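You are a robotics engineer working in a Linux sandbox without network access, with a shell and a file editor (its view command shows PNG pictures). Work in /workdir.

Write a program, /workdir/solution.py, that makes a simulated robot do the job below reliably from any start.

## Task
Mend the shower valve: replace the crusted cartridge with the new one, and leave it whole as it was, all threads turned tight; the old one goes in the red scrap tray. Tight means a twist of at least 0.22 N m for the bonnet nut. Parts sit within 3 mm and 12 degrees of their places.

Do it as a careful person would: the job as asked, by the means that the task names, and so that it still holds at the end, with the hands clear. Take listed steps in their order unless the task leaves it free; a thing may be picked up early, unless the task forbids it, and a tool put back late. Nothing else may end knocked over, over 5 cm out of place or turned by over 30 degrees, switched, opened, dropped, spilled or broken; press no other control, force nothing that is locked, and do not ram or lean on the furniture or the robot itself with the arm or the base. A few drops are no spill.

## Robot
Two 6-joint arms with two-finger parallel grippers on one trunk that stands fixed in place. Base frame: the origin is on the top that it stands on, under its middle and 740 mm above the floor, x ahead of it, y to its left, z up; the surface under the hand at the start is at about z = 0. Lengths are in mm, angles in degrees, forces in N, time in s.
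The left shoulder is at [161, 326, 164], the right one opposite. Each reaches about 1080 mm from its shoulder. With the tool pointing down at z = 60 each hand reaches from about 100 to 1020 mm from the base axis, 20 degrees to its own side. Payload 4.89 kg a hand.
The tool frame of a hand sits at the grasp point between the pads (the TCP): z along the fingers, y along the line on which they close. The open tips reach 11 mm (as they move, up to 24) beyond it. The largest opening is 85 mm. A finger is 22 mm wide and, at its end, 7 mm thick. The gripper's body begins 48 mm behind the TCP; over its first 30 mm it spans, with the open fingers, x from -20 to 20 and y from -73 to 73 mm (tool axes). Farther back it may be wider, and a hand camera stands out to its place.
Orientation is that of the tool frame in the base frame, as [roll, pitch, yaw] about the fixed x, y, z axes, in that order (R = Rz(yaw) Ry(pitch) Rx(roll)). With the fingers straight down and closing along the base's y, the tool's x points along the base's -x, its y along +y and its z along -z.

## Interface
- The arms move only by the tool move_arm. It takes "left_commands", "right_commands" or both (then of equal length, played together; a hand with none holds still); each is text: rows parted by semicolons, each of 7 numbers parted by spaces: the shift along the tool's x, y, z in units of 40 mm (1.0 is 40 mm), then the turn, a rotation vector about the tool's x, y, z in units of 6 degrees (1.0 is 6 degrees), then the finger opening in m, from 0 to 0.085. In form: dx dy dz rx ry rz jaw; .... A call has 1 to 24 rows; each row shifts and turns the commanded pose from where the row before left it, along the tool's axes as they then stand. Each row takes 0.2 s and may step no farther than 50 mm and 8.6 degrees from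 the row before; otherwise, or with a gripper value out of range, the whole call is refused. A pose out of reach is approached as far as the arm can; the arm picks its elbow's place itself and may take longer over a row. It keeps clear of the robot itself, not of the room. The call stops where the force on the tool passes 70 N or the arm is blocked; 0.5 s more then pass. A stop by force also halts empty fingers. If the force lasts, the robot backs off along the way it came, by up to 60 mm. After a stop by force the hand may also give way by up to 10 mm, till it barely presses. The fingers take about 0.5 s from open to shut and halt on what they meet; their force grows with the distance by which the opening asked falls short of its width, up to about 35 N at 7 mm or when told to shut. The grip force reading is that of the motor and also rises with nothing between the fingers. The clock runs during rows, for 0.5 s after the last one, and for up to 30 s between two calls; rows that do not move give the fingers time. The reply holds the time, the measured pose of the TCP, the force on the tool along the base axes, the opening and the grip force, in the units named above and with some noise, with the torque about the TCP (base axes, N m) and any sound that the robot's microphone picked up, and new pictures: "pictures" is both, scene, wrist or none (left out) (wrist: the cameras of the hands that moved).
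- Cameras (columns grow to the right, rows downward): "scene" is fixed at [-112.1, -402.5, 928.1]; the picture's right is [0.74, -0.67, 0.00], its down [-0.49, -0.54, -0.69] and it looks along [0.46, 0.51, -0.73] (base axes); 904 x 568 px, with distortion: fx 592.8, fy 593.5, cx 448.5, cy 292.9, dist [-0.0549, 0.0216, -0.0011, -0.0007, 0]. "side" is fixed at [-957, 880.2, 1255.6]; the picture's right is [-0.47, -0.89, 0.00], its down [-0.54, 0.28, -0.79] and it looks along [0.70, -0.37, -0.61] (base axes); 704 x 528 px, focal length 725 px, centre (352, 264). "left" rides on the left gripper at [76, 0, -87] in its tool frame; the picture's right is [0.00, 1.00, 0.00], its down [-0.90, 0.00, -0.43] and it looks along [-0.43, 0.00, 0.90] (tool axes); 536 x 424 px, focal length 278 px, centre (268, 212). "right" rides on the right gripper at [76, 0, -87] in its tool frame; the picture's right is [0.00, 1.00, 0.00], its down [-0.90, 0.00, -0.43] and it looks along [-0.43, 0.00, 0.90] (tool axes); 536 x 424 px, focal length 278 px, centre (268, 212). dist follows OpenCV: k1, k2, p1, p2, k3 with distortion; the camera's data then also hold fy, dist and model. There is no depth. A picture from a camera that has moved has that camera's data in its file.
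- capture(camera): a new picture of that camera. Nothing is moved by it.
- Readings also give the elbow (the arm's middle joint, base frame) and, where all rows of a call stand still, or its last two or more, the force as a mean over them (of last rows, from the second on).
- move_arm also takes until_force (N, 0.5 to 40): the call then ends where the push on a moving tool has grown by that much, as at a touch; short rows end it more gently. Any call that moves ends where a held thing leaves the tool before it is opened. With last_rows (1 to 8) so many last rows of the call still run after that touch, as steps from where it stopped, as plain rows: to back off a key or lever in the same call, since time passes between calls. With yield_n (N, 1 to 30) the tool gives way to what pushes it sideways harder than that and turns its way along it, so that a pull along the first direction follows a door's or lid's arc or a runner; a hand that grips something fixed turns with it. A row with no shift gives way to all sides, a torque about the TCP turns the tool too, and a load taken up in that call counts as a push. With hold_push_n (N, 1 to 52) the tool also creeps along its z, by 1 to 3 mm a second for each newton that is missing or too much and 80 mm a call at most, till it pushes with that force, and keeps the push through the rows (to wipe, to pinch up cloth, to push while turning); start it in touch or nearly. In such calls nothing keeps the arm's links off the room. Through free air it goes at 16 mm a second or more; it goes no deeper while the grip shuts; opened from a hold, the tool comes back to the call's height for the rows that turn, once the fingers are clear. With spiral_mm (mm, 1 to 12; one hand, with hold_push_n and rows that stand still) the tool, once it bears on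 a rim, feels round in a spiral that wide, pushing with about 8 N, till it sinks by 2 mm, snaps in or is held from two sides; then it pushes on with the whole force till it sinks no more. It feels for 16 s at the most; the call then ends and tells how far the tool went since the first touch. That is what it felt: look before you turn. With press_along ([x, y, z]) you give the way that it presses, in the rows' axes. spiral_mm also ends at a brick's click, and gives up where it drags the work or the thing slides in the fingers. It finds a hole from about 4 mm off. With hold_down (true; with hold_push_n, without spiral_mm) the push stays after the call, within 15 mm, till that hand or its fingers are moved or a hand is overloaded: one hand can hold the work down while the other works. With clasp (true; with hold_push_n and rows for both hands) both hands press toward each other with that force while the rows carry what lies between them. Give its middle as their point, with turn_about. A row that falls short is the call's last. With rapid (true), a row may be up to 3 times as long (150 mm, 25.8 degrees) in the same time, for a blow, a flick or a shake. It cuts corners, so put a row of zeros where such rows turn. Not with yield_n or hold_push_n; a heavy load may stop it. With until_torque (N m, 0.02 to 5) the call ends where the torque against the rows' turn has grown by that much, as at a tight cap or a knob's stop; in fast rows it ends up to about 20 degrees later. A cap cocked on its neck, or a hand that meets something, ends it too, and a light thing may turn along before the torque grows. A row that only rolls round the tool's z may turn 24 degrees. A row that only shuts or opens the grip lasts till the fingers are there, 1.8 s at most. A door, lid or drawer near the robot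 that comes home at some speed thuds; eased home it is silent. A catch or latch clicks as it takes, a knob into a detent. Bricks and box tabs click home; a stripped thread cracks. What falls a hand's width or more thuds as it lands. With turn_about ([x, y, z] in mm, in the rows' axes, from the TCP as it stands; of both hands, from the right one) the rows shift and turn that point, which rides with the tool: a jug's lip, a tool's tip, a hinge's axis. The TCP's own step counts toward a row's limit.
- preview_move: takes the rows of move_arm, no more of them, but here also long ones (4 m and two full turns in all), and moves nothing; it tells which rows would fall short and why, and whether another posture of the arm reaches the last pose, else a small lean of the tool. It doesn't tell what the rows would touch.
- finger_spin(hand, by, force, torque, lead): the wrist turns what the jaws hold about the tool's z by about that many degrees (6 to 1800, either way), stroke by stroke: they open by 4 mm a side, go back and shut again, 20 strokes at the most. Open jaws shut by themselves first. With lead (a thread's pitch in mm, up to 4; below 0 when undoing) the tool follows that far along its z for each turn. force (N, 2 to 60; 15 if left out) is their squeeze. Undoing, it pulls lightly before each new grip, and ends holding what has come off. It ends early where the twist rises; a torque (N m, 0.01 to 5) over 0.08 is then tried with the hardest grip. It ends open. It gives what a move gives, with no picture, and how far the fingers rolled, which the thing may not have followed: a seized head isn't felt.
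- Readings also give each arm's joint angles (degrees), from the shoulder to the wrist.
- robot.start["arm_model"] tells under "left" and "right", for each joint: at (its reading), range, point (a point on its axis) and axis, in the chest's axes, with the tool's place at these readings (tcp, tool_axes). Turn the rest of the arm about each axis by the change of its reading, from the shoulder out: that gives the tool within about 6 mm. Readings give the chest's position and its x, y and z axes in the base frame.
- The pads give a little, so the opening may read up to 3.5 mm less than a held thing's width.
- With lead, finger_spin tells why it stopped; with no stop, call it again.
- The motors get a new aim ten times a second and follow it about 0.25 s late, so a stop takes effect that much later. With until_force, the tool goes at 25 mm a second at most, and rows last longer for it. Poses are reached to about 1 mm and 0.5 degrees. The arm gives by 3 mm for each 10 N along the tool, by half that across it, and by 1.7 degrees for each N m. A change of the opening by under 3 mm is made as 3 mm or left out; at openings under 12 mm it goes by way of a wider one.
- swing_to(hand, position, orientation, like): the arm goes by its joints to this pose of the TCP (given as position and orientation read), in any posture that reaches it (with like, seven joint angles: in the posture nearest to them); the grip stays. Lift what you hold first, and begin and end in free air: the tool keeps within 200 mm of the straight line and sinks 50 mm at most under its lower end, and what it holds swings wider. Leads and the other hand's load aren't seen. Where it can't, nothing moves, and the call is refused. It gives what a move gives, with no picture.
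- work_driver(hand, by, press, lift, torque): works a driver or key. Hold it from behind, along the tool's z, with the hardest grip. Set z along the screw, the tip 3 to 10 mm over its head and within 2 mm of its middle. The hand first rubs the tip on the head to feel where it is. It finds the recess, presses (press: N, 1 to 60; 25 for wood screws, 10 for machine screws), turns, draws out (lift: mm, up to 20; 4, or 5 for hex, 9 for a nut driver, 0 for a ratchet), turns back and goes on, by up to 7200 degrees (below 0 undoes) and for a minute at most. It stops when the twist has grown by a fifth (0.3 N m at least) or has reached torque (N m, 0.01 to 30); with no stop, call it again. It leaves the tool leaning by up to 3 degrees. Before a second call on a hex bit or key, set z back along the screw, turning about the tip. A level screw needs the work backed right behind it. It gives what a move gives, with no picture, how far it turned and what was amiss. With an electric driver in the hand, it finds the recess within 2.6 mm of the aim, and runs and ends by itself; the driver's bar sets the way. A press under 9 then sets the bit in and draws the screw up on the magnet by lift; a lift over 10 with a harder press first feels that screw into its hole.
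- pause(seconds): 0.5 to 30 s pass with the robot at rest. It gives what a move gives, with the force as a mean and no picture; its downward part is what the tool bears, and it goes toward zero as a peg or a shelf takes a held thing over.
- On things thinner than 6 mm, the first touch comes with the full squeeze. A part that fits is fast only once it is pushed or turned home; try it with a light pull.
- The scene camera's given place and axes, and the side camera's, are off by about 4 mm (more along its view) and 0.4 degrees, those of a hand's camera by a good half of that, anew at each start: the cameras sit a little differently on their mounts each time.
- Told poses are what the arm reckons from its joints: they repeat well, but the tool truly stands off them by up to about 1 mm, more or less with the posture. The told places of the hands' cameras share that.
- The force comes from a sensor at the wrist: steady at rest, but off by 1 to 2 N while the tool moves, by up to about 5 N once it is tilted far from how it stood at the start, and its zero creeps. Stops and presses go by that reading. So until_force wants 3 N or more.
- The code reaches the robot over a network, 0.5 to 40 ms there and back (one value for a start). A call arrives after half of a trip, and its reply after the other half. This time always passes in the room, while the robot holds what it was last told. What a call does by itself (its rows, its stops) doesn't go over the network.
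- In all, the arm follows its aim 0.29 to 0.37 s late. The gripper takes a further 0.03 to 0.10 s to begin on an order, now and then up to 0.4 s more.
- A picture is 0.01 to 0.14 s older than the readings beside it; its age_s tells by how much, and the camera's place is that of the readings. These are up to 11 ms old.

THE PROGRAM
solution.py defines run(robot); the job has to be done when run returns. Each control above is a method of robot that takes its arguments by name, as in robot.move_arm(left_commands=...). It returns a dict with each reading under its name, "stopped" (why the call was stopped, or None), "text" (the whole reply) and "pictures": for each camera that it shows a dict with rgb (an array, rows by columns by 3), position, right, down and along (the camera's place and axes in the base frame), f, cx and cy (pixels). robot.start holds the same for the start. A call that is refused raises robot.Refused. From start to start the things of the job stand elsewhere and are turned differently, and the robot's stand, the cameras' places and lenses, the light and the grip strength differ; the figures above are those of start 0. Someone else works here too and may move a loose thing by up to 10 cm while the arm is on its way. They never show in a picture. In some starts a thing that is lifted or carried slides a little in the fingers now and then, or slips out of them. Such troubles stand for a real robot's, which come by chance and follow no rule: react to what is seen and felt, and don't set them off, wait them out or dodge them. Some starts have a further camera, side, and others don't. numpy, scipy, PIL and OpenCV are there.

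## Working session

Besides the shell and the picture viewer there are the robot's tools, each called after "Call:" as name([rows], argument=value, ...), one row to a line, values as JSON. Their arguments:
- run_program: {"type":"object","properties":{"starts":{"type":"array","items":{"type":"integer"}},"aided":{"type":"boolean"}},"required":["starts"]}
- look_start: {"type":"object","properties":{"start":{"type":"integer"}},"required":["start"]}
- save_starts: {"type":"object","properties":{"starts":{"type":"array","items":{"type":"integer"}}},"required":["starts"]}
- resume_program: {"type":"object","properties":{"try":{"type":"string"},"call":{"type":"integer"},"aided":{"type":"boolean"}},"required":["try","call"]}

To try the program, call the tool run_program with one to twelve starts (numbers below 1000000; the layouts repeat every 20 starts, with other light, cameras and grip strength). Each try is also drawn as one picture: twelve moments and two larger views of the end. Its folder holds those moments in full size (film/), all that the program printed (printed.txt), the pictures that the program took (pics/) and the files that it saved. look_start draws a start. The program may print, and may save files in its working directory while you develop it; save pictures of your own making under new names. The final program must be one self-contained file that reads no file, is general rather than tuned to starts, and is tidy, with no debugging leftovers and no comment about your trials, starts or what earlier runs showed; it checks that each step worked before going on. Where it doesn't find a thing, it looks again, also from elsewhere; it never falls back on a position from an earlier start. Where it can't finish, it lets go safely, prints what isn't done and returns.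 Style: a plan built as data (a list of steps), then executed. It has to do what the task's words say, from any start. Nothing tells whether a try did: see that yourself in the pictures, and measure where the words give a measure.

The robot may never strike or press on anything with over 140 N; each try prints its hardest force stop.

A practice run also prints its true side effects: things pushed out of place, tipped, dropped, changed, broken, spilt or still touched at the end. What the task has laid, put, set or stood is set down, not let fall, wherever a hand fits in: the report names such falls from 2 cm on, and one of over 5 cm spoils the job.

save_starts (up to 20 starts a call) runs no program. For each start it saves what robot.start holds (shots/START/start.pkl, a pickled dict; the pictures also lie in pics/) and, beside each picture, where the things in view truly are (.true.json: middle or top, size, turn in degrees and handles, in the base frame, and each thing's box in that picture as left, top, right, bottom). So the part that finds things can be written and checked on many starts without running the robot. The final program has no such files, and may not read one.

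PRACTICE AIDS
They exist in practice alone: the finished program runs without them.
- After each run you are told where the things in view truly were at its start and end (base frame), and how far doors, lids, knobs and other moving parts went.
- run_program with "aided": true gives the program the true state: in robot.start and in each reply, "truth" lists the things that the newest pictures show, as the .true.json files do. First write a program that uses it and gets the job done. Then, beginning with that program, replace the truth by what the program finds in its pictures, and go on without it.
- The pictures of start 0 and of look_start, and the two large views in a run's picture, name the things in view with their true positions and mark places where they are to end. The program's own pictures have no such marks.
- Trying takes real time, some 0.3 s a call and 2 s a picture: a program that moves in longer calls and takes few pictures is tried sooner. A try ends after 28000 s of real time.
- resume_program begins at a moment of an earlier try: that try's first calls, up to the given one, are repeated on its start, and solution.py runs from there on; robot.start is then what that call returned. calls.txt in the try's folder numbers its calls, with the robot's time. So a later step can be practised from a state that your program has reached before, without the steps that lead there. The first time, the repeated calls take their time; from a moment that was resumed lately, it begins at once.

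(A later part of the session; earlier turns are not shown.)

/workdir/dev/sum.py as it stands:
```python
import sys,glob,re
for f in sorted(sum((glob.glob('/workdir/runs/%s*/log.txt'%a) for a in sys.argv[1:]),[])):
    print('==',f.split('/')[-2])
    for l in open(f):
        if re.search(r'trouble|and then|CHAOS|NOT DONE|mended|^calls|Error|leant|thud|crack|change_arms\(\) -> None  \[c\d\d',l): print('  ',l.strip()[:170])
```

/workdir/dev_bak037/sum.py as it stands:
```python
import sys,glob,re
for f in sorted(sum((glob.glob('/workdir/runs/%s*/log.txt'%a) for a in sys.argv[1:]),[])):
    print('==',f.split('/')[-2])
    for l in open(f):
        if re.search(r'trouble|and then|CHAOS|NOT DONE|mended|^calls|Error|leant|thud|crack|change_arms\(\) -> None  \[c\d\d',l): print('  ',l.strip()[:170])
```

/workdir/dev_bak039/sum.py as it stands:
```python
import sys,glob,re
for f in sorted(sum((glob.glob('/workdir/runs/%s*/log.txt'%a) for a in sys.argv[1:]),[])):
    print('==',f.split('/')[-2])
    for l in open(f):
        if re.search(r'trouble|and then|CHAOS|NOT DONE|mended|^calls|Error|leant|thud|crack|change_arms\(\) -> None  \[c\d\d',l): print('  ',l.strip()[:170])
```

```bash
cd /workdir; python3 dev/sum.py 051 | grep -v 'mended\|^   calls'| cut -c1-150; grep -n -A34 'take the handle off' runs/051_start200/log.txt | cut -c1-200 | head -50
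```

```text
== 051_start200
   trouble: stopped in row 8 (left hand): the held thing left the tool; the commanded pose is now the measured one
   trouble: no way to the handle
   change_arms() -> None  [c125 v36 0.0s]
   trouble: the handle is not to be seen
   change_arms() -> None  [c205 v60 0.0s]
   trouble: no way to the handle
   change_arms() -> None  [c299 v88 0.1s]
   trouble: the handle is not to be seen
   change_arms() -> None  [c375 v110 0.0s]
   trouble: no way to the handle
   change_arms() -> None  [c478 v140 0.1s]
   trouble: the handle is not to be seen
   change_arms() -> None  [c578 v170 0.0s]
   trouble: no way to the handle
   change_arms() -> None  [c678 v199 0.1s]
   trouble: the handle is not to be seen
   change_arms() -> None  [c758 v223 0.0s]
   NOT DONE: take the handle off; take the sleeve off; unscrew the bonnet nut; put the crusted cartridge in the scrap tray; put the new cartridge in; 
== 051_start201
== 051_start202
   trouble: the new cartridge has slid in the fingers
   trouble: stopped in row 4 (left hand): the held thing left the tool; the commanded pose is now the measured one
== 051_start203
   trouble: the sleeve has slid in the fingers
   trouble: stopped in row 1 (left hand): the held thing left the tool; the commanded pose is now the measured one
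== 051_start204
== 051_start205
== 051_start206
   trouble: stopped in row 11 (left hand): the held thing left the tool; the commanded pose is now the measured one
== 051_start207
   trouble: stopped in row 7 (left hand): the held thing left the tool; the commanded pose is now the measured one
   trouble: the handle has slid in the fingers
== 051_start208
   trouble: the arm fell short
== 051_start209
== 051_start210
== 051_start211
   trouble: stopped in row 1 (left hand): the held thing left the tool; the commanded pose is now the measured one
14:take the handle off
15-    recognise(handle, [209.7  190.34  97.5 ], [2]) -> (0.88, <209.5 189.5 98.1 y0 t2>)  [c56 v17 0.0s] v17
16-    locate(handle) -> <209.7 190.3 97.5 y0 t0>  [c56 v17 0.2s] mid [182.2  190.22 113.8 ] TRUE [182.0, 190.0, 113.0] y0.0 t2
17-    choose_grasps(handle, <209.7 190.3 97.5 y0 t0>, [84]) -> [8]  [c56 v17 0.6s] tool <209.7 190.3 125.5 y0 t0> w36
18-  trouble: stopped in row 8 (left hand): the held thing left the tool; the commanded pose is now the measured one
19-    let_go() -> None  [c68 v19 0.0s] 
20-    recognise(handle, [209.5 190.  135.7], [2]) -> (0.58, <157.2 218.7 19.5 y3 t88>)  [c74 v21 48.2s] v21
21-    recognise(handle, [157.2  218.73  19.52], [2]) -> (0.69, <46.5 320.9 17.0 y60 t87>)  [c80 v23 49.8s] v23
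22-    map_bench([4], handle) -> [0]  [c92 v27 0.3s] ([], [-694.0, -592.0])
23-    map_bench([7], handle) -> [3]  [c114 v34 0.5s] ([(23, 309), (43, -24), (412, 721)], [-694.0, -592.0])
24-    recognise(handle, [ 23.04 309.76   0.  ], [2]) -> (0.88, <45.6 323.2 18.1 y77 t90>)  [c121 v36 5.5s] v36
25-    locate(handle) -> <45.6 323.2 18.1 y77 t90>  [c121 v36 105.9s] mid [ 15.52 313.54  13.29] TRUE [13.0, 313.0, 13.0] y78.0 t90
26-    choose_grasps(handle, <45.6 323.2 18.1 y77 t90>, [540], False) -> [0]  [c121 v36 0.4s] []
27-  trouble: no way to the handle
28-    let_go() -> None  [c123 v36 0.0s] 
29-    change_arms() -> None  [c125 v36 0.0s] 
30-    calibrate() -> [3]  [c134 v39 0.4s] <210.1 190.1 0.0 y0 t0> mount [-1.68  0.71  0.88]
31-    recognise(handle, [ 45.63 323.15  18.06], [2]) -> (0.60, <140.2 280.4 30.0 y-87 t90>)  [c141 v41 43.6s] v41
32-    recognise(handle, [140.25 280.42  30.  ], [2]) -> (0.74, <36.0 292.0 17.8 y-98 t90>)  [c148 v43 50.6s] v43
33-    map_bench([4], handle) -> [0]  [c160 v47 0.3s] ([], [-694.0, -600.0])
34-    map_bench([5], handle) -> [1]  [c176 v52 0.4s] ([(20, 309)], [-694.0, -592.0])
35-    recognise(handle, [ 20.44 309.33   0.  ], [2]) -> (0.53, <149.4 160.3 18.0 y-3 t90>)  [c182 v54 37.3s] v54
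36-    recognise(handle, [210.11 190.1    0.  ], [2]) -> (0.49, <360.1 249.3 14.4 y4 t29>)  [c188 v56 55.1s] v56
37-    recognise(handle, [240.37 429.31   0.  ], [2]) -> (0.63, <222.4 302.1 32.2 y1 t178>)  [c195 v58 53.2s] v58
38-    recognise(handle, [222.38 302.07  32.21], [2]) -> (0.73, <45.4 323.1 18.3 y81 t91>)  [c201 v60 57.6s] v60
39-    locate(handle) raised, calls 134-201 TRUE [13.0, 313.0, 13.0] y78.0 t90
40-  trouble: the handle is not to be seen
41-    let_go() -> None  [c203 v60 0.0s] 
42-    change_arms() -> None  [c205 v60 0.0s] 
43-    calibrate() -> [3]  [c214 v63 0.4s] <209.8 190.4 0.0 y0 t0> mount [ 0.61 -0.95 -2.53]
44-    recognise(handle, [ 45.63 323.15  18.06], [2]) -> (0.56, <34.6 276.8 18.0 y-103 t90>)  [c221 v65 41.2s] v65
45-    map_bench([4], handle) -> [0]  [c233 v69 0.3s] ([], [-694.0, -592.0])
46-    map_bench([7], handle) -> [3]  [c255 v76 0.5s] ([(23, 309), (51, -11), (412, 718)], [-694.0, -592.0])
47-    recognise(handle, [ 23.04 309.76   0.  ], [2]) -> (0.71, <45.7 323.0 18.1 y77 t90>)  [c263 v78 39.7s] v78
48-    recognise(handle, [ 51.2 -11.2   0. ], [2]) -> (0.60, <132.5 137.7 32.8 y-93 t180>)  [c269 v80 17.9s] v80
--
133:NOT DONE: take the handle off; take the sleeve off; unscrew the bonnet nut; put the crusted cartridge in the scrap tray; put the new cartridge in; screw the bonnet nut on tight; put the sleeve bac
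134-calls 769 time 2542.8 cpu 2178
```

```bash
cd /workdir && ls && ls dev && wc -l dev/p1_motion.py dev/p2_vision.py dev/p3_job.py && cat dev/build.sh
```

```text
dev
dev_bak023
dev_bak037
dev_bak039
pics
runs
shots
solution.py
start0
a.png
aided.py
base.py
build.sh
c1.py
c2.py
chaos.py
ds.py
ed.py
h.py
h2.py
h3.py
log.py
low.py
m4.npy
meas.py
meas2.py
mkres.py
mont.py
nut.py
o1.txt
o11_0.pkl
o11_10.pkl
o20_0.txt
o20_1.txt
o7a.txt
o7b.txt
p1_motion.py
p2_vision.py
p3_job.py
pk.py
res.py
scenes0.png
scenes12.png
scenes18.png
scenes6.png
spy.py
sum.py
t1.py
t10.py
t11.py
t12.py
t13.py
t14.py
t15.py
t16.py
t17.py
t18.py
t19.py
t2.py
t20.py
t21.py
t22.py
t23.py
t3.py
t4.py
t5.py
t6.py
t7.py
t8.py
t9.py
t_route.py
tri.py
x1.py
x_head.py
  353 dev/p1_motion.py
  384 dev/p2_vision.py
  904 dev/p3_job.py
 1641 total
#!/bin/bash
cd /workdir; cat dev/p1_motion.py dev/p2_vision.py dev/p3_job.py > solution.py
for f in "$@"; do cat dev/$f.py >> solution.py; done
python3 -c "exec(open('solution.py').read())"
```

```bash
cd /workdir && cat dev/p3_job.py
```

```text
# ---------------------------------------------------------------------------------------------
# The parts: how they rest, how they are gripped and where they belong
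# ---------------------------------------------------------------------------------------------

@dataclass(frozen=True)
class Part:
    width: float            # of its round body
    height: float
    grip: float             # the TCP above its foot when it stands
    seat: float             # its foot above the bench when it is home on the valve
    proud: float            # how much higher it sits before it is pressed or screwed home
    keyed: bool
    pressed_with: float     # the opening with which the finger tips meet its top


PARTS = {
    'handle': Part(36, 32.4, 28, 97.5, 0, True, 0),
    'sleeve': Part(60, 44.3, 30, 50, 1, False, 32),
    'nut': Part(54, 32.3, 25, 55, 5, False, 32),
    'old cartridge': Part(35, 82.4, 56, 36, 0, True, 0),
    'new cartridge': Part(35, 82.4, 56, 36, 0, True, 0),
}
PITCH = 1.5                 # of the nut's thread
TIGHT = 0.33                # N m that the nut has to resist, with a margin over the 0.22 asked for
LAST_PULL = 0.7             # N m that it is tightened with
TRAY_FLOOR = 4.0
MOST_LEAN = 63.0


def bulk(name, T):
    """Convex solids that enclose the thing."""
    if name == 'valve':
        return [block(T, -85, 85, -120, 120, 0, 12), block(T, -85, 85, -11, 11, 0, 38),
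                block(T, -11, 11, -115, 115, 0, 38), drum(T, 60, 0, 50), drum(T, 22, 0, 66)]
    if name == 'tray':
        rims = [(73, 80, -65, 65), (-80, -73, -65, 65), (-80, 80, 58, 65), (-80, 80, -65, -58)]
        return [block(T, -80, 80, -65, 65, 0, TRAY_FLOOR - 3)] + [block(T, *rim, 0, 30) for rim in rims]
    if name == 'leaflet':
        return [block(T, 0, 193, -210, 210, 0, 265, [(-0.87, 0, 0.49, 0)])]
    if name == 'handle':
        return [drum(T, 18, 0, 33), block(T, -74, 0, -8, 8, 19, 29)]
    if name.endswith('cartridge'):
        return [drum(T, 18, 0, 46), drum(T, 10.5, 0, 62), drum(T, 4.5, 0, 83)]
    return [drum(T, PARTS[name].width / 2, 0, PARTS[name].height)]


def rolled(x=0.0, y=0.0, z=0.0):
    """A turn about x, y and z, the last one first."""
    return twist(turn=(x, 0, 0)) @ twist(turn=(0, y, 0)) @ frame(yaw=z)


def rests(name):
    """The ways in which the thing can rest on the bench, the upright one first."""
    tipped = {'handle': [rolled(90, 0, 10), rolled(-90, 0, -10), rolled(180)],
              'sleeve': [rolled(0, 90), rolled(180)], 'nut': [rolled(0, 90), rolled(180)],
              'old cartridge': [rolled(0, 90, 135)], 'new cartridge': [rolled(0, 90, 135)]}
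    return [SHAPES[name].resting(turn) for turn in [np.eye(4)] + tipped.get(name, [])]


def leanings(name):
    """Ways in which the part can lean on something else."""
    turns = [rolled(0, tilt, 135) for tilt in (25, 50, 70, 110, 135, 155)[:4 if name.endswith('cartridge') else None]]
    if name == 'handle':
        turns = [rolled(roll, pitch) for roll, pitch in itertools.product(range(0, 360, 45), (-25, 5, 35))]
    return [SHAPES[name].resting(turn) for turn in turns]


def headings(name, rest, step):
    """The rest at every yaw at which it looks different."""
    if name in ('sleeve', 'nut') and abs(rest[2, 2]) > 0.99:
        return [rest]
    return [frame(yaw=yaw) @ rest for yaw in range(0, 180 if name in ('valve', 'tray') else 360, step)]


def stages(name):
    """Poses in which the part can be left on its way back to upright, each with a cost."""
    turns = [(0, rolled()), (40, rolled(0, 90)), (80, rolled(0, 180))]
    if name == 'handle':        # tilted by 30 degrees, it settles upright by itself
        turns = [(0, rolled()), (10, rolled(30)), (10, rolled(-30)), (50, rolled(90, 0, 10)), (50, rolled(-90, 0, -10)),
                 (90, rolled(180))]
    return [(cost, SHAPES[name].resting(turn)) for cost, turn in turns[:2 if name.endswith('cartridge') else None]]


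def alike(name, pose):
    """Poses of a tipped part that are as good as the given one for gripping it."""
    if name == 'handle':
        return pose[None]
    level = np.degrees(np.arctan2(pose[2, 1], pose[2, 0]))
    poses = np.array([pose @ frame(yaw=level + a) for a in range(0, 360, 15)])
    return poses[abs(poses[:, 2, 1]) < 0.14]


@functools.cache
def grasps(name, upright):
    """Tool poses in the part's frame, each with the width between the pads and a cost."""
    part = PARTS[name]
    if upright:
        turns = (0, 15, -15, 30, -30, 180, 165, -165, 150, -150) if part.keyed else range(0, 360, 15)
        return [(frame(0, 0, part.grip, a) @ DOWN, part.width, part.keyed * abs(a) / 30) for a in turns]
    backs = (0, 6, 12, 17)
    pinches = [(frame(0, 0, min(part.height / 2, 26)), part.width, range(-180, 1, 15), backs)]
    if name == 'handle':        # the head across, by its foot or endwise; the lever either way
        pinches = [(frame(0, 0, 16), 36, range(0, 360, 15), backs), (frame(0, 0, 3.5, 90), 36, (135, -135), (15,)),
                   (frame(0, 0, 16) @ rolled(90), 32, range(0, 360, 15), backs)]
        pinches += [(frame(x, 0, 24) @ rolled(roll), width, (-25, 0, 25, 155, 180, 205), backs)
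                    for x in (-34, -48, -62) for roll, width in ((0, 13), (90, 8))]
    found = []
    for centre, width, swings, backs in pinches:
        balls = hand_balls(opening_for(width))
        for swing, flip, back in itertools.product(swings, (0, 180), backs):
            grasp = centre @ rolled(0, swing, flip) @ DOWN @ frame(z=-back)
            if min((distance_to(shape, apply(grasp, balls[:, :3])) - balls[:, 3]).min() for shape in bulk(name, np.eye(4))) > -3:
                found.append((grasp, width, back / 3 + abs(centre[0, 3]) / 15))
    return found


def middle_of(name, pose):
    return apply(pose, [SHAPES[name].middle])[0]


def off_line(points, a, b):
    """How far the points are from the stretch between a and b."""
    share = (((points - a) * (b - a)).sum(-1) / (((b - a) ** 2).sum(-1) + 1)).clip(0, 1)
    return norm(a + share[..., None] * (b - a) - points, axis=-1)


def varied(poses, merits):
    """The feasible poses, best first; after each, those at the same place rank lower."""
    poses, merits = np.array(poses), np.array(merits)
    while merits.max() > -np.inf:
        k = merits.argmax()
        yield poses[k]
        merits[norm(poses[:, :3, 3] - poses[k, :3, 3], axis=1) < 15] -= 2
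        merits[k] = -np.inf


def opening_for(width):
    return min(OPEN, width + 17)


# ---------------------------------------------------------------------------------------------
# Looking
# ---------------------------------------------------------------------------------------------

TOURS = [[(250, 150, 0), (400, 150, 0), (260, -80, 0), (350, 400, -90)],
         [(350, 150, -90), (330, -80, -90), (300, -250, -45), (250, 0, -170), (300, 200, 90), (380, 560, 45),
          (560, 420, 0), (560, -200, 0)]]
TOUR_HEIGHT = 380.0
CELL = 8.0
BENCH_X, BENCH_Y = (-160, 800), (-800, 880)
SURE, CLEAR, LIKELY = 0.8, 0.73, 0.6       # likenesses


class Watcher:
    """Moves a hand camera about and keeps track of where the things are."""

    def __init__(self, robot):
        self.robot = robot
        self.arm, self.idle = Arm(robot, 'left'), Arm(robot, 'right')
        self.room = Room([self.arm, self.idle])
        self.room.solids['stands'] = [drum(twist(arm.foot), 80, 0, 20) for arm in self.room.arms]
        self.places = {}                    # name -> the pose in which it was seen last
        self.fallen = set()                 # parts that left the fingers and have not been taken up since
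        self.strays = []                    # places of the small things that lay about at first
        self.bench = None                   # for each cell: 1 bare bench, 0 something else, -1 not seen

    def note(self, name, pose):
        self.places[name] = pose
        self.room.solids[name] = bulk(name, pose)

    def solids(self, *but):
        return [shape for name, shapes in self.room.solids.items() if name not in but for shape in shapes]

    def travel(self, goal, load=None, onward=()):
        """Takes the hand to the goal through free air. False if there is no way there, or on to the further poses."""
        arm = self.arm
        for legs in itertools.islice(self.room.routes(arm, goal, arm.jaw or arm.width, load), 8):
            path = [T for leg in legs for T in leg + leg[-1:]]
            if arm.allowed(path) and (not onward or arm.allowed(path + list(onward))):
                self.follow(path)
                return True
        return False

    def follow(self, path):
        """Goes along the path; where the arm is blocked, goes back the way it came."""
        arm, trail = self.arm, np.array([self.arm.aim, *path])
        try:
            arm.play(path)
        except Blocked:
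            reached = norm(apply(trail, 100 * np.eye(3)) - apply(arm.pose, 100 * np.eye(3)), axis=(1, 2)).argmin()
            arm.play(between(arm.aim, trail[max(reached - 1, 0)]) + list(trail[:reached][::-1]))
            raise
        arm.trust_reading()

    def change_arms(self):
        """Folds the working arm away, high up, and goes on with the other one."""
        arm = self.arm
        if not self.travel(frame(*arm.foot[:2], 680, 45 * arm.hand) @ frame(190, 134 * arm.hand) @ DOWN):
            raise Trouble('the %s arm cannot be folded away' % arm.side)
        self.arm, self.idle = self.idle, arm

    def look(self):
        arm = self.arm
        arm.rest(1, pictures='wrist')
        balls = np.vstack([MAST, self.idle.body(), arm.posture(arm.pose[None])[0][0]])
        return View(arm, arm.reply['pictures'][arm.side], balls)

    def tour(self, viewpoints):
        """Views from high above; they also tell where the bench is bare."""
        self.arm.jaw, views = OPEN, []
        for x, y, yaw in viewpoints:
            goal = frame(x, -self.arm.hand * y, TOUR_HEIGHT, -self.arm.hand * yaw) @ DOWN
            if self.room.clearance(self.arm, [goal])[0] > 0 and self.travel(goal):
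                views.append(self.look())
        if not views:
            raise OutOfReach('no view of the bench')
        return views

    def close_views(self, point, count=2):
        """Views of the point from different sides."""
        arm, views = self.arm, []
        arm.jaw = OPEN
        ways = sorted(itertools.product(range(-180, 180, 30), (0, 40, 90, 140), (0, 70, 160)),
                      key=lambda way: abs(wrap(way[0] - yaw_of(arm.aim))) / 3 + way[1] + way[2])
        goals = np.array([frame(*point, yaw) @ frame(ahead, 0, up) @ DOWN for yaw, ahead, up in ways])
        misses = 0
        for goal in goals[self.room.clearance(arm, goals) > 3]:
            if all(abs(wrap(yaw_of(goal) - yaw_of(view.tool))) > 80 for view in views):
                if self.travel(goal):
                    views.append(self.look())
                else:
                    misses += 1
            if len(views) == count or misses == 4:
                break
        return views

    def map_bench(self, views, missing=None):
        """Notes the bare bench and the walls that may stand by it; gives the places of unknown small things."""
        cells = grid(*BENCH_X, *BENCH_Y, CELL, 15)
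        green, count = np.zeros(len(cells)), np.zeros(len(cells))
        for view in views:
            rows, columns = view.pixels(view.project(cells))
            seen = (view.open[rows, columns] > 0) & unblocked(cells, view.eye, self.solids(missing), -14)
            green += seen * view.maps[GREEN][rows, columns]
            count += seen
        seen = np.where(count > 0, green > 0.5 * count, -1).reshape(len(np.unique(cells[:, 0])), -1)
        self.bench = seen if self.bench is None else np.where(seen < 0, self.bench, seen)
        rows, columns = (np.flatnonzero((self.bench == 1).sum(axis) > 12) for axis in (1, 0))
        if not len(rows) or not len(columns):
            return []
        back, side = BENCH_X[0] + CELL * rows[-1] + 30, BENCH_Y[0] + CELL * columns[0] - 120
        self.room.walls = [solid(np.eye(4), [face]) for face in ((-1, 0, 0, -back), (0, 1, 0, side))]
        inner = np.full_like(seen, -1)
        within = np.s_[rows[0] + 2:rows[-1] - 1, columns[0] + 2:columns[-1] - 1]
        inner[within] = seen[within]
        _, _, sizes, centres = cv2.connectedComponentsWithStats((inner == 0).astype(np.uint8))
        bare, other = (cv2.blur((inner == value).astype(np.float32), (19, 19)) for value in (1, 0))
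        return [np.array([BENCH_X[0] + CELL * i, BENCH_Y[0] + CELL * j, 0]) for (j, i), area in zip(centres, sizes[:, 4])
                if 4 <= area <= 200 and bare[int(i), int(j)] > max(0.2, 1.3 * other[int(i), int(j)] - area / 361)]

    def survey(self):
        """Finds the valve, the tray and the leaflet, and sees whether the valve is put together."""
        views, found = [], {}
        for viewpoints in TOURS:
            views += self.tour(viewpoints)
            self.map_bench(views)
            found = {name: self.find_large(name, views) for name in ('valve', 'tray', 'leaflet')}
            if min(score for score, _ in found.values()) > 0.45:
                break
        for name, (score, pose) in found.items():
            if score > 0.4:
                self.note(name, frame(*pose[:2, 3], 0, yaw_of(pose)))
        if not {'valve', 'tray'} <= set(self.places):
            raise Trouble('the valve or the tray is not to be seen')
        valve = self.places['valve']
        for name in ('old cartridge', 'nut', 'sleeve', 'handle'):
            self.note(name, raised(valve, PARTS[name].seat))
        self.room.solids['handle'] += bulk('handle', self.places['handle'] @ frame(yaw=180))
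        close = self.calibrate(views)
        turns = [self.places['valve'] @ frame(yaw=yaw) for yaw in (0, 180)]
        valve = max(turns, key=lambda T: self.refit('handle', raised(T, PARTS['handle'].seat), close)[0])
        self.note('valve', valve)
        for name in ('old cartridge', 'nut', 'sleeve', 'handle'):
            self.note(name, raised(valve, PARTS[name].seat))
        self.strays = self.map_bench(views)
        return True

    def find_large(self, name, views):
        step = 20 if name == 'leaflet' else 10
        poses = headings(name, rests(name)[0], 10)
        if name == 'leaflet':
            poses = [pose for pose in poses if abs(yaw_of(pose)) <= 60]
        return best(search(SHAPES[name], poses, grid(100, 760, -400, 640, step), views))

    def calibrate(self, views=()):
        """Measures the valve and the camera's mount from views all round the valve."""
        valve = self.places['valve']
        close = self.close_views(raised(valve, 175)[:3, 3], 4)
        if len(close) < 2:
            raise OutOfReach('the valve cannot be seen from close by')
        blockers = self.solids('valve') + bulk('valve', valve)[1:3]
        valve = fit(SHAPES['valve'], valve, close + list(views), (8, 8, 0.03, 0.03, 0.03, 4), valve, blockers,
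                    (14, 10, 6, 4, 2.5, 1.5, 1.5), calibrate=True)
< truncated lines 306-588 >
...+ self.room.walls
        upper = (shape.faces[:, 3:6] @ pose[2, :3] > 0.85) & shape.shown(shape.faces[:, :3], 1e4 * pose[2, :3])
        tops = points[upper][::1 + upper.sum() // 20]
        tools = np.array([frame(*top + (0, 0, tip_depth(0)), yaw) @ DOWN for top in tops for yaw in range(0, 360, 30)])
        _, spot = next(self.free_spots(name, 1))

        def crowding(shift):
            swept = np.vstack([points[::20] + share * shift for share in (0.3, 0.6, 1)])
            return sum(np.exp(-distance_to(thing, swept) / 12).mean() for thing in things) + norm(middle + shift - spot) / 4000

        for shift in sorted((DRAG * frame(yaw=a)[:3, 0] for a in range(0, 360, 20)), key=crowding)[:4 * upper.any()]:
            spare = np.min([self.room.clearance(arm, twist(step) @ tools, 0, ignore=[name])
                            for step in (0 * shift, shift / 2, shift)], 0)
            costs = norm(tools[:, :2, 3] - (middle - 0.1 * shift)[:2], axis=1) - 2 * np.minimum(spare, 8)
            for tool in [tools[k] for k in np.argsort(costs) if spare[k] > 0][:3]:
                arm.grip(0)
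                if self.travel(raised(tool, 40), onward=[tool, twist(shift) @ tool]):
                    if arm.line(frame(*tool[:2, 3], points[:, 2].min() + tip_depth(0) + 5, yaw_of(tool)) @ DOWN, 5, until_force=7):
                        arm.line(raised(arm.aim, -3))
                        arm.line(twist(shift) @ arm.aim, 5, until_force=20)
                    self.fallen.add(name)
                    self.note(name, twist(arm.aim[:3, 3] - tool[:3, 3]) @ raised(pose, tool[2, 3] - arm.aim[2, 3]))
                    arm.line(raised(arm.aim, STANDOFF))
                    return
        raise OutOfReach('no way to the %s' % name)

    def unscrew(self, foot):
        """Turns the gripped nut, stroke by stroke, until a light pull lifts it."""
        arm, part = self.arm, PARTS['nut']
        start, rise, top = arm.aim, 0.0, max(0, part.seat + part.proud - foot)
        ignore = ['valve', 'nut', 'old cartridge', 'new cartridge']
        ends = []
        for way in (1, -1):
            spare = self.room.clearance(arm, [start @ frame(yaw=way * a) for a in range(5, 80, 5)], 70, ignore=ignore)
            ends.append(start @ frame(yaw=way * 5 * np.cumprod(spare > 0).sum()))
        sweep, turned_by = wrap(yaw_of(ends[1]) - yaw_of(ends[0])), 0
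        while sweep > 25 and turned_by < 2200:
            stroke = wrap(yaw_of(ends[1]) - yaw_of(arm.aim))
            turned_by += stroke
            rise = min(top, turned_by * PITCH / 360)
            arm.line(raised(ends[1], rise + 2))
            if not arm.line(raised(arm.aim, 6), 1, until_force=7):
                return
            arm.line(raised(ends[1], rise))
            arm.grip(part.width + 13)
            arm.line(raised(ends[0], rise))
            arm.trust_reading()
            arm.line(raised(ends[0], rise))
            arm.shut(part.width)
        raise Trouble('the nut does not come off')

    def gauge(self):
        """Sees how the part sits in the fingers."""
        name, view = self.held, self.look()
        shape, pose = SHAPES[name], view.tool @ self.hold
        if self.arm.width < self.least_width:
            raise Trouble('the %s has left the fingers' % name)
        kept, (score, seen) = held_pose(shape, pose, view)
        if max(kept, score) < LIKELY:
            self.slid = True
        elif score > kept + 0.05 and (norm(middle_of(name, seen) - middle_of(name, pose)) > 3.5
                                    or tilt_of(inv(pose) @ seen) > 4):
            self.hold, self.slid = inv(view.tool) @ seen, True
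        return view

    def headroom(self, name, pose):
        """How far the part has to rise from the pose to be well above everything."""
        points = apply(pose, SHAPES[name].corners)
        rise = max(0.0, 22 - points[:, 2].min())
        while min(distance_to(shape, points + (0, 0, rise)).min() for shape in self.solids(name)) < 16:
            rise += 2
        return rise

    def lift(self):
        arm = self.arm
        for _ in range(4):
            rise = self.headroom(self.held, arm.aim @ self.hold)
            if rise < 3:
                return
            if arm.line(raised(arm.aim, rise), 5, until_force=20):
                raise Trouble('the %s is stuck' % self.held)
            self.gauge()
        raise Trouble('the %s keeps sliding' % self.held)

    def set_down(self, goals):
        """Carries the held part to the best of the goals, lowers it until it rests there and lets go."""
        arm, name = self.arm, self.held
        merits = self.merits(name, goals, inv(self.hold), arm.width)
        load = apply(self.hold, SHAPES[name].corners[::7])
        for goal in itertools.islice(varied([goal for _, goal in goals], merits), 6):
            over = raised(goal, self.headroom(name, goal))
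            if self.on_valve(goal) and self.slid:
                raise Trouble('the %s has slid in the fingers' % name)
            if self.travel(over @ inv(self.hold), load, [raised(goal, -6) @ inv(self.hold)]):
                break
        else:
            raise OutOfReach('no way to set the %s down' % name)
        view = self.gauge()
        if self.in_tray(name, goal):
            self.room.solids[name] = bulk(name, arm.pose @ self.hold)
            try:
                self.confirm('tray', view, 8)
            finally:
                del self.room.solids[name]
        arm.line(over @ inv(self.hold))
        if self.on_valve(goal):
            self.feel_home(goal)
        else:
            self.lower(goal[2, 3] - 6, 5)
            self.gauge()
            if (arm.pose @ self.hold)[2, 3] > goal[2, 3] + 8:
                self.room.solids['obstacle %d' % len(self.room.solids)] = [drum(twist(goal[:3, 3] * (1, 1, 0)), 30, 0, 20)]
                raise Trouble('something is in the way of the %s' % name)
        self.note(name, goal)
        self.release()

    def lower(self, height, force):
        arm = self.arm
        return arm.line(raised(arm.aim, height - (arm.aim @ self.hold)[2, 3]), 5, until_force=force)

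    def feel_home(self, goal):
        """Lowers the part onto the valve; where it catches, gives way to the push and feels round."""
        arm, free = self.arm, self.arm.force
        for shift, turn in NUDGES:
            if self.slid:
                raise Trouble('the %s has slid in the fingers' % self.held)
            self.lower(goal[2, 3] - 5, 10)
            if (arm.pose @ self.hold)[2, 3] < goal[2, 3] + 4.5:
                return
            self.gauge()
            arm.line(twist((arm.force - free) * (0.15, 0.15, 0) + (0, 0, 1.2)) @ arm.aim @ frame(shift, 0, 0, turn))
        raise Trouble('the %s does not go onto its seat' % self.held)

    def release(self):
        arm = self.arm
        if arm.jaw == 0:
            arm.grip(opening_for(arm.width))
        self.held = None
        back, up = arm.aim @ frame(z=-STANDOFF), raised(arm.aim, STANDOFF)
        arm.line(back if self.room.clearance(arm, [back], arm.jaw, ignore=PARTS)[0] > -4 else up, 10)

    def let_go(self):
        """After a mishap: sets down whatever is in the fingers and draws the hand back."""
        arm, name = self.arm, self.held
        arm.rest(5)
        if name and arm.width >= self.least_width:
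            try:
                self.gauge()
                self.lift()
                return self.set_down(self.parking(name, arm.pose @ self.hold))
            except Trouble:
                arm.rest(5)
        if name:
            if arm.width >= 4:
                balls = arm.balls(arm.aim[None], hand_balls(arm.width))[0]
                arm.line(raised(arm.aim, min(-1, 2 - (balls[:, 2] - balls[:, 3]).min())), 5, until_force=5)
            x, y, z = (arm.pose @ self.hold)[:3, 3]
            self.fallen.add(name)
            self.note(name, frame(x, y, max(z, 0) * self.on_valve(frame(x, y, z)), yaw_of(arm.pose @ self.hold)))
        self.release()


# ---------------------------------------------------------------------------------------------
# The job. Each step looks first, does the next thing that is needed, and tells whether it is done.
# ---------------------------------------------------------------------------------------------

class Job(Handler):

    def get_ready(self):
        for arm in (self.arm, self.idle):
            arm.line(raised(arm.aim, max(0, TOUR_HEIGHT - arm.aim[2, 3])))
        self.arm, self.idle = self.room.arms[::-1]
        self.change_arms()
        return True

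    def find(self, name):
        """Finds the part among the things that lie about; the others are kept clear of from then on."""
        place = self.locate(name)[:3, 3]
        self.room.solids['strays'] = [drum(twist(stray), 28, 0, 35) for stray in self.strays if norm(stray - place) > 110]
        return True

    def move(self, name, pose, goals=()):
        """Takes the part to one of the goals; where that cannot be done at once, to a better place on the bench."""
        if goals and all(self.merits(name, goals, grasp, width).max() == -np.inf for grasp, width, _ in grasps(name, True)):
            raise OutOfReach('the place for the %s is out of reach' % name)
        stands = tilt_of(pose) < (25 if self.on_valve(pose) else 8)
        choices = self.choose_grasps(name, pose, goals) if goals and tilt_of(pose) < 8 else []
        if not choices:
            goals = self.parking(name, pose)
            choices = (stands and self.choose_grasps(name, pose, goals)) or self.choose_grasps(name, pose, goals, False)
        if not self.on_valve(pose) and (not choices or self.under_plate(name, pose)):
            choices = []
            if name in self.hemmed_in:
                self.hemmed_in.remove(name)
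                self.drag(name, pose)
                return False
            self.hemmed_in.add(name)
        self.take(name, choices)
        self.set_down(goals)
        return False

    def take_off(self, name):
        pose = self.locate(name)
        return (tilt_of(pose) < 5 and pose[2, 3] < 2) or self.move(name, pose)

    def scrap(self, name):
        tray, pose = self.locate('tray'), self.locate(name)
        if self.in_tray(name, pose):
            if name not in self.fallen:
                return True
            self.fallen.discard(name)
        return self.move(name, pose, [(np.hypot(x, y) / 8, tray @ frame(x, y, TRAY_FLOOR, yaw))
                                      for x in (-40, -20, 0, 20, 40) for y in (-25, 0, 25) for yaw in range(0, 360, 30)])

    def put_on(self, name):
        part, pose = PARTS[name], self.locate(name)
        seat = raised(self.places['valve'], part.seat + part.proud)
        if not self.on_valve(pose):
            return self.move(name, pose, [(abs(yaw) / 10, seat @ frame(yaw=yaw))
                                          for yaw in ([0] if part.keyed else range(-180, 180, 30))])
        askew = tilt_of(pose) > 6 or (part.keyed and abs(yaw_of(inv(seat) @ pose)) > 9)
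        if askew or pose[2, 3] > seat[2, 3] + 3 or name in self.fallen:
            return self.move(name, pose)
        if name == 'nut':
            self.tighten(pose)
        return abs(self.press(name, pose) - part.seat) < 2.5 or self.move(name, self.locate(name))

    def tighten(self, pose):
        """Runs the nut down, pulls it tight and tries with a new grip whether it resists."""
        self.reach_round('nut', self.choose_grasps('nut', pose, [(0, pose)]))
        for _ in range(8):
            if self.spin(pose, 1800, TIGHT):
                self.spin(pose, 30, LAST_PULL)
                if self.spin(pose, 15, TIGHT):
                    return self.release()
        raise Trouble('the nut does not come tight')

    def spin(self, pose, by, torque):
        """Screws the nut on, by that much at the most. True if its twist has reached the torque."""
        arm, part = self.arm, PARTS['nut']
        reply = arm.read(self.robot.finger_spin(hand=arm.side, by=by, force=20, lead=PITCH, torque=torque))
        arm.aim, arm.jaw = arm.pose.copy(), opening_for(part.width)
        arm.line(frame(*pose[:2, 3], max(arm.aim[2, 3], part.seat + part.grip), yaw_of(arm.aim)) @ DOWN)
        return 'rose to the torque' in (reply['stopped'] or '')

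    def press(self, name, pose):
        """Presses on the part's top with the finger tips, and gives the height of its foot as felt."""
        arm, part = self.arm, PARTS[name]
        reach = part.height + tip_depth(part.pressed_with)
        for start, grasp, _ in self.choose_grasps(name, pose, [(0, pose)])[:4]:
            over = raised(start @ grasp, reach - part.grip + 35)
            arm.jaw = part.pressed_with
            if self.travel(over):
                arm.line(raised(over, -27))
                arm.line(raised(over, -55), 5, until_force=32)
                foot = arm.pose[2, 3] - reach
                arm.line(over)
                return foot
        raise OutOfReach('no way to press on the %s' % name)

    def withdraw(self):
        arm = self.arm
        arm.jaw = OPEN
        return any(self.travel(raised(arm.aim, height - arm.aim[2, 3])) for height in (TOUR_HEIGHT, 300, 250))


PLAN = [
    ('clear the idle arm away', Job.get_ready),
    ('find the valve and the scrap tray', Job.survey),
    ('find the new cartridge', Job.find, 'new cartridge'),
    ('take the handle off', Job.take_off, 'handle'),
    ('take the sleeve off', Job.take_off, 'sleeve'),
    ('unscrew the bonnet nut', Job.take_off, 'nut'),
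    ('put the crusted cartridge in the scrap tray', Job.scrap, 'old cartridge'),
    ('put the new cartridge in', Job.put_on, 'new cartridge'),
    ('screw the bonnet nut on tight', Job.put_on, 'nut'),
    ('put the sleeve back', Job.put_on, 'sleeve'),
    ('put the handle back', Job.put_on, 'handle'),
    ('take the hands clear', Job.withdraw),
]
PASSES, ARM_CHANGES = 24, 8     # at the most, for one step


def recover(job, trouble):
    try:
        job.let_go()
        if isinstance(trouble, OutOfReach) and 'valve' in job.places:
            job.change_arms()
            job.calibrate()
    except Exception as further:
        print('  and then:', further)


def carry_out(job, action, *what):
    changes = 0
    for _ in range(PASSES):
        try:
            if action(job, *what):
                return True
        except Exception as trouble:        # whatever it is, nothing may be left in the fingers
            print('  trouble:', trouble)
            changes += isinstance(trouble, OutOfReach)
            recover(job, trouble)
            if changes == ARM_CHANGES:
                break
    return False


def run(robot):
    job = Job(robot)
    for number, (label, *step) in enumerate(PLAN):
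        print(label)
        if not carry_out(job, *step):
            carry_out(job, Job.withdraw)
            print('NOT DONE:', '; '.join(label for label, *_ in PLAN[number:-1]))
            return
    print('the valve is mended')
```

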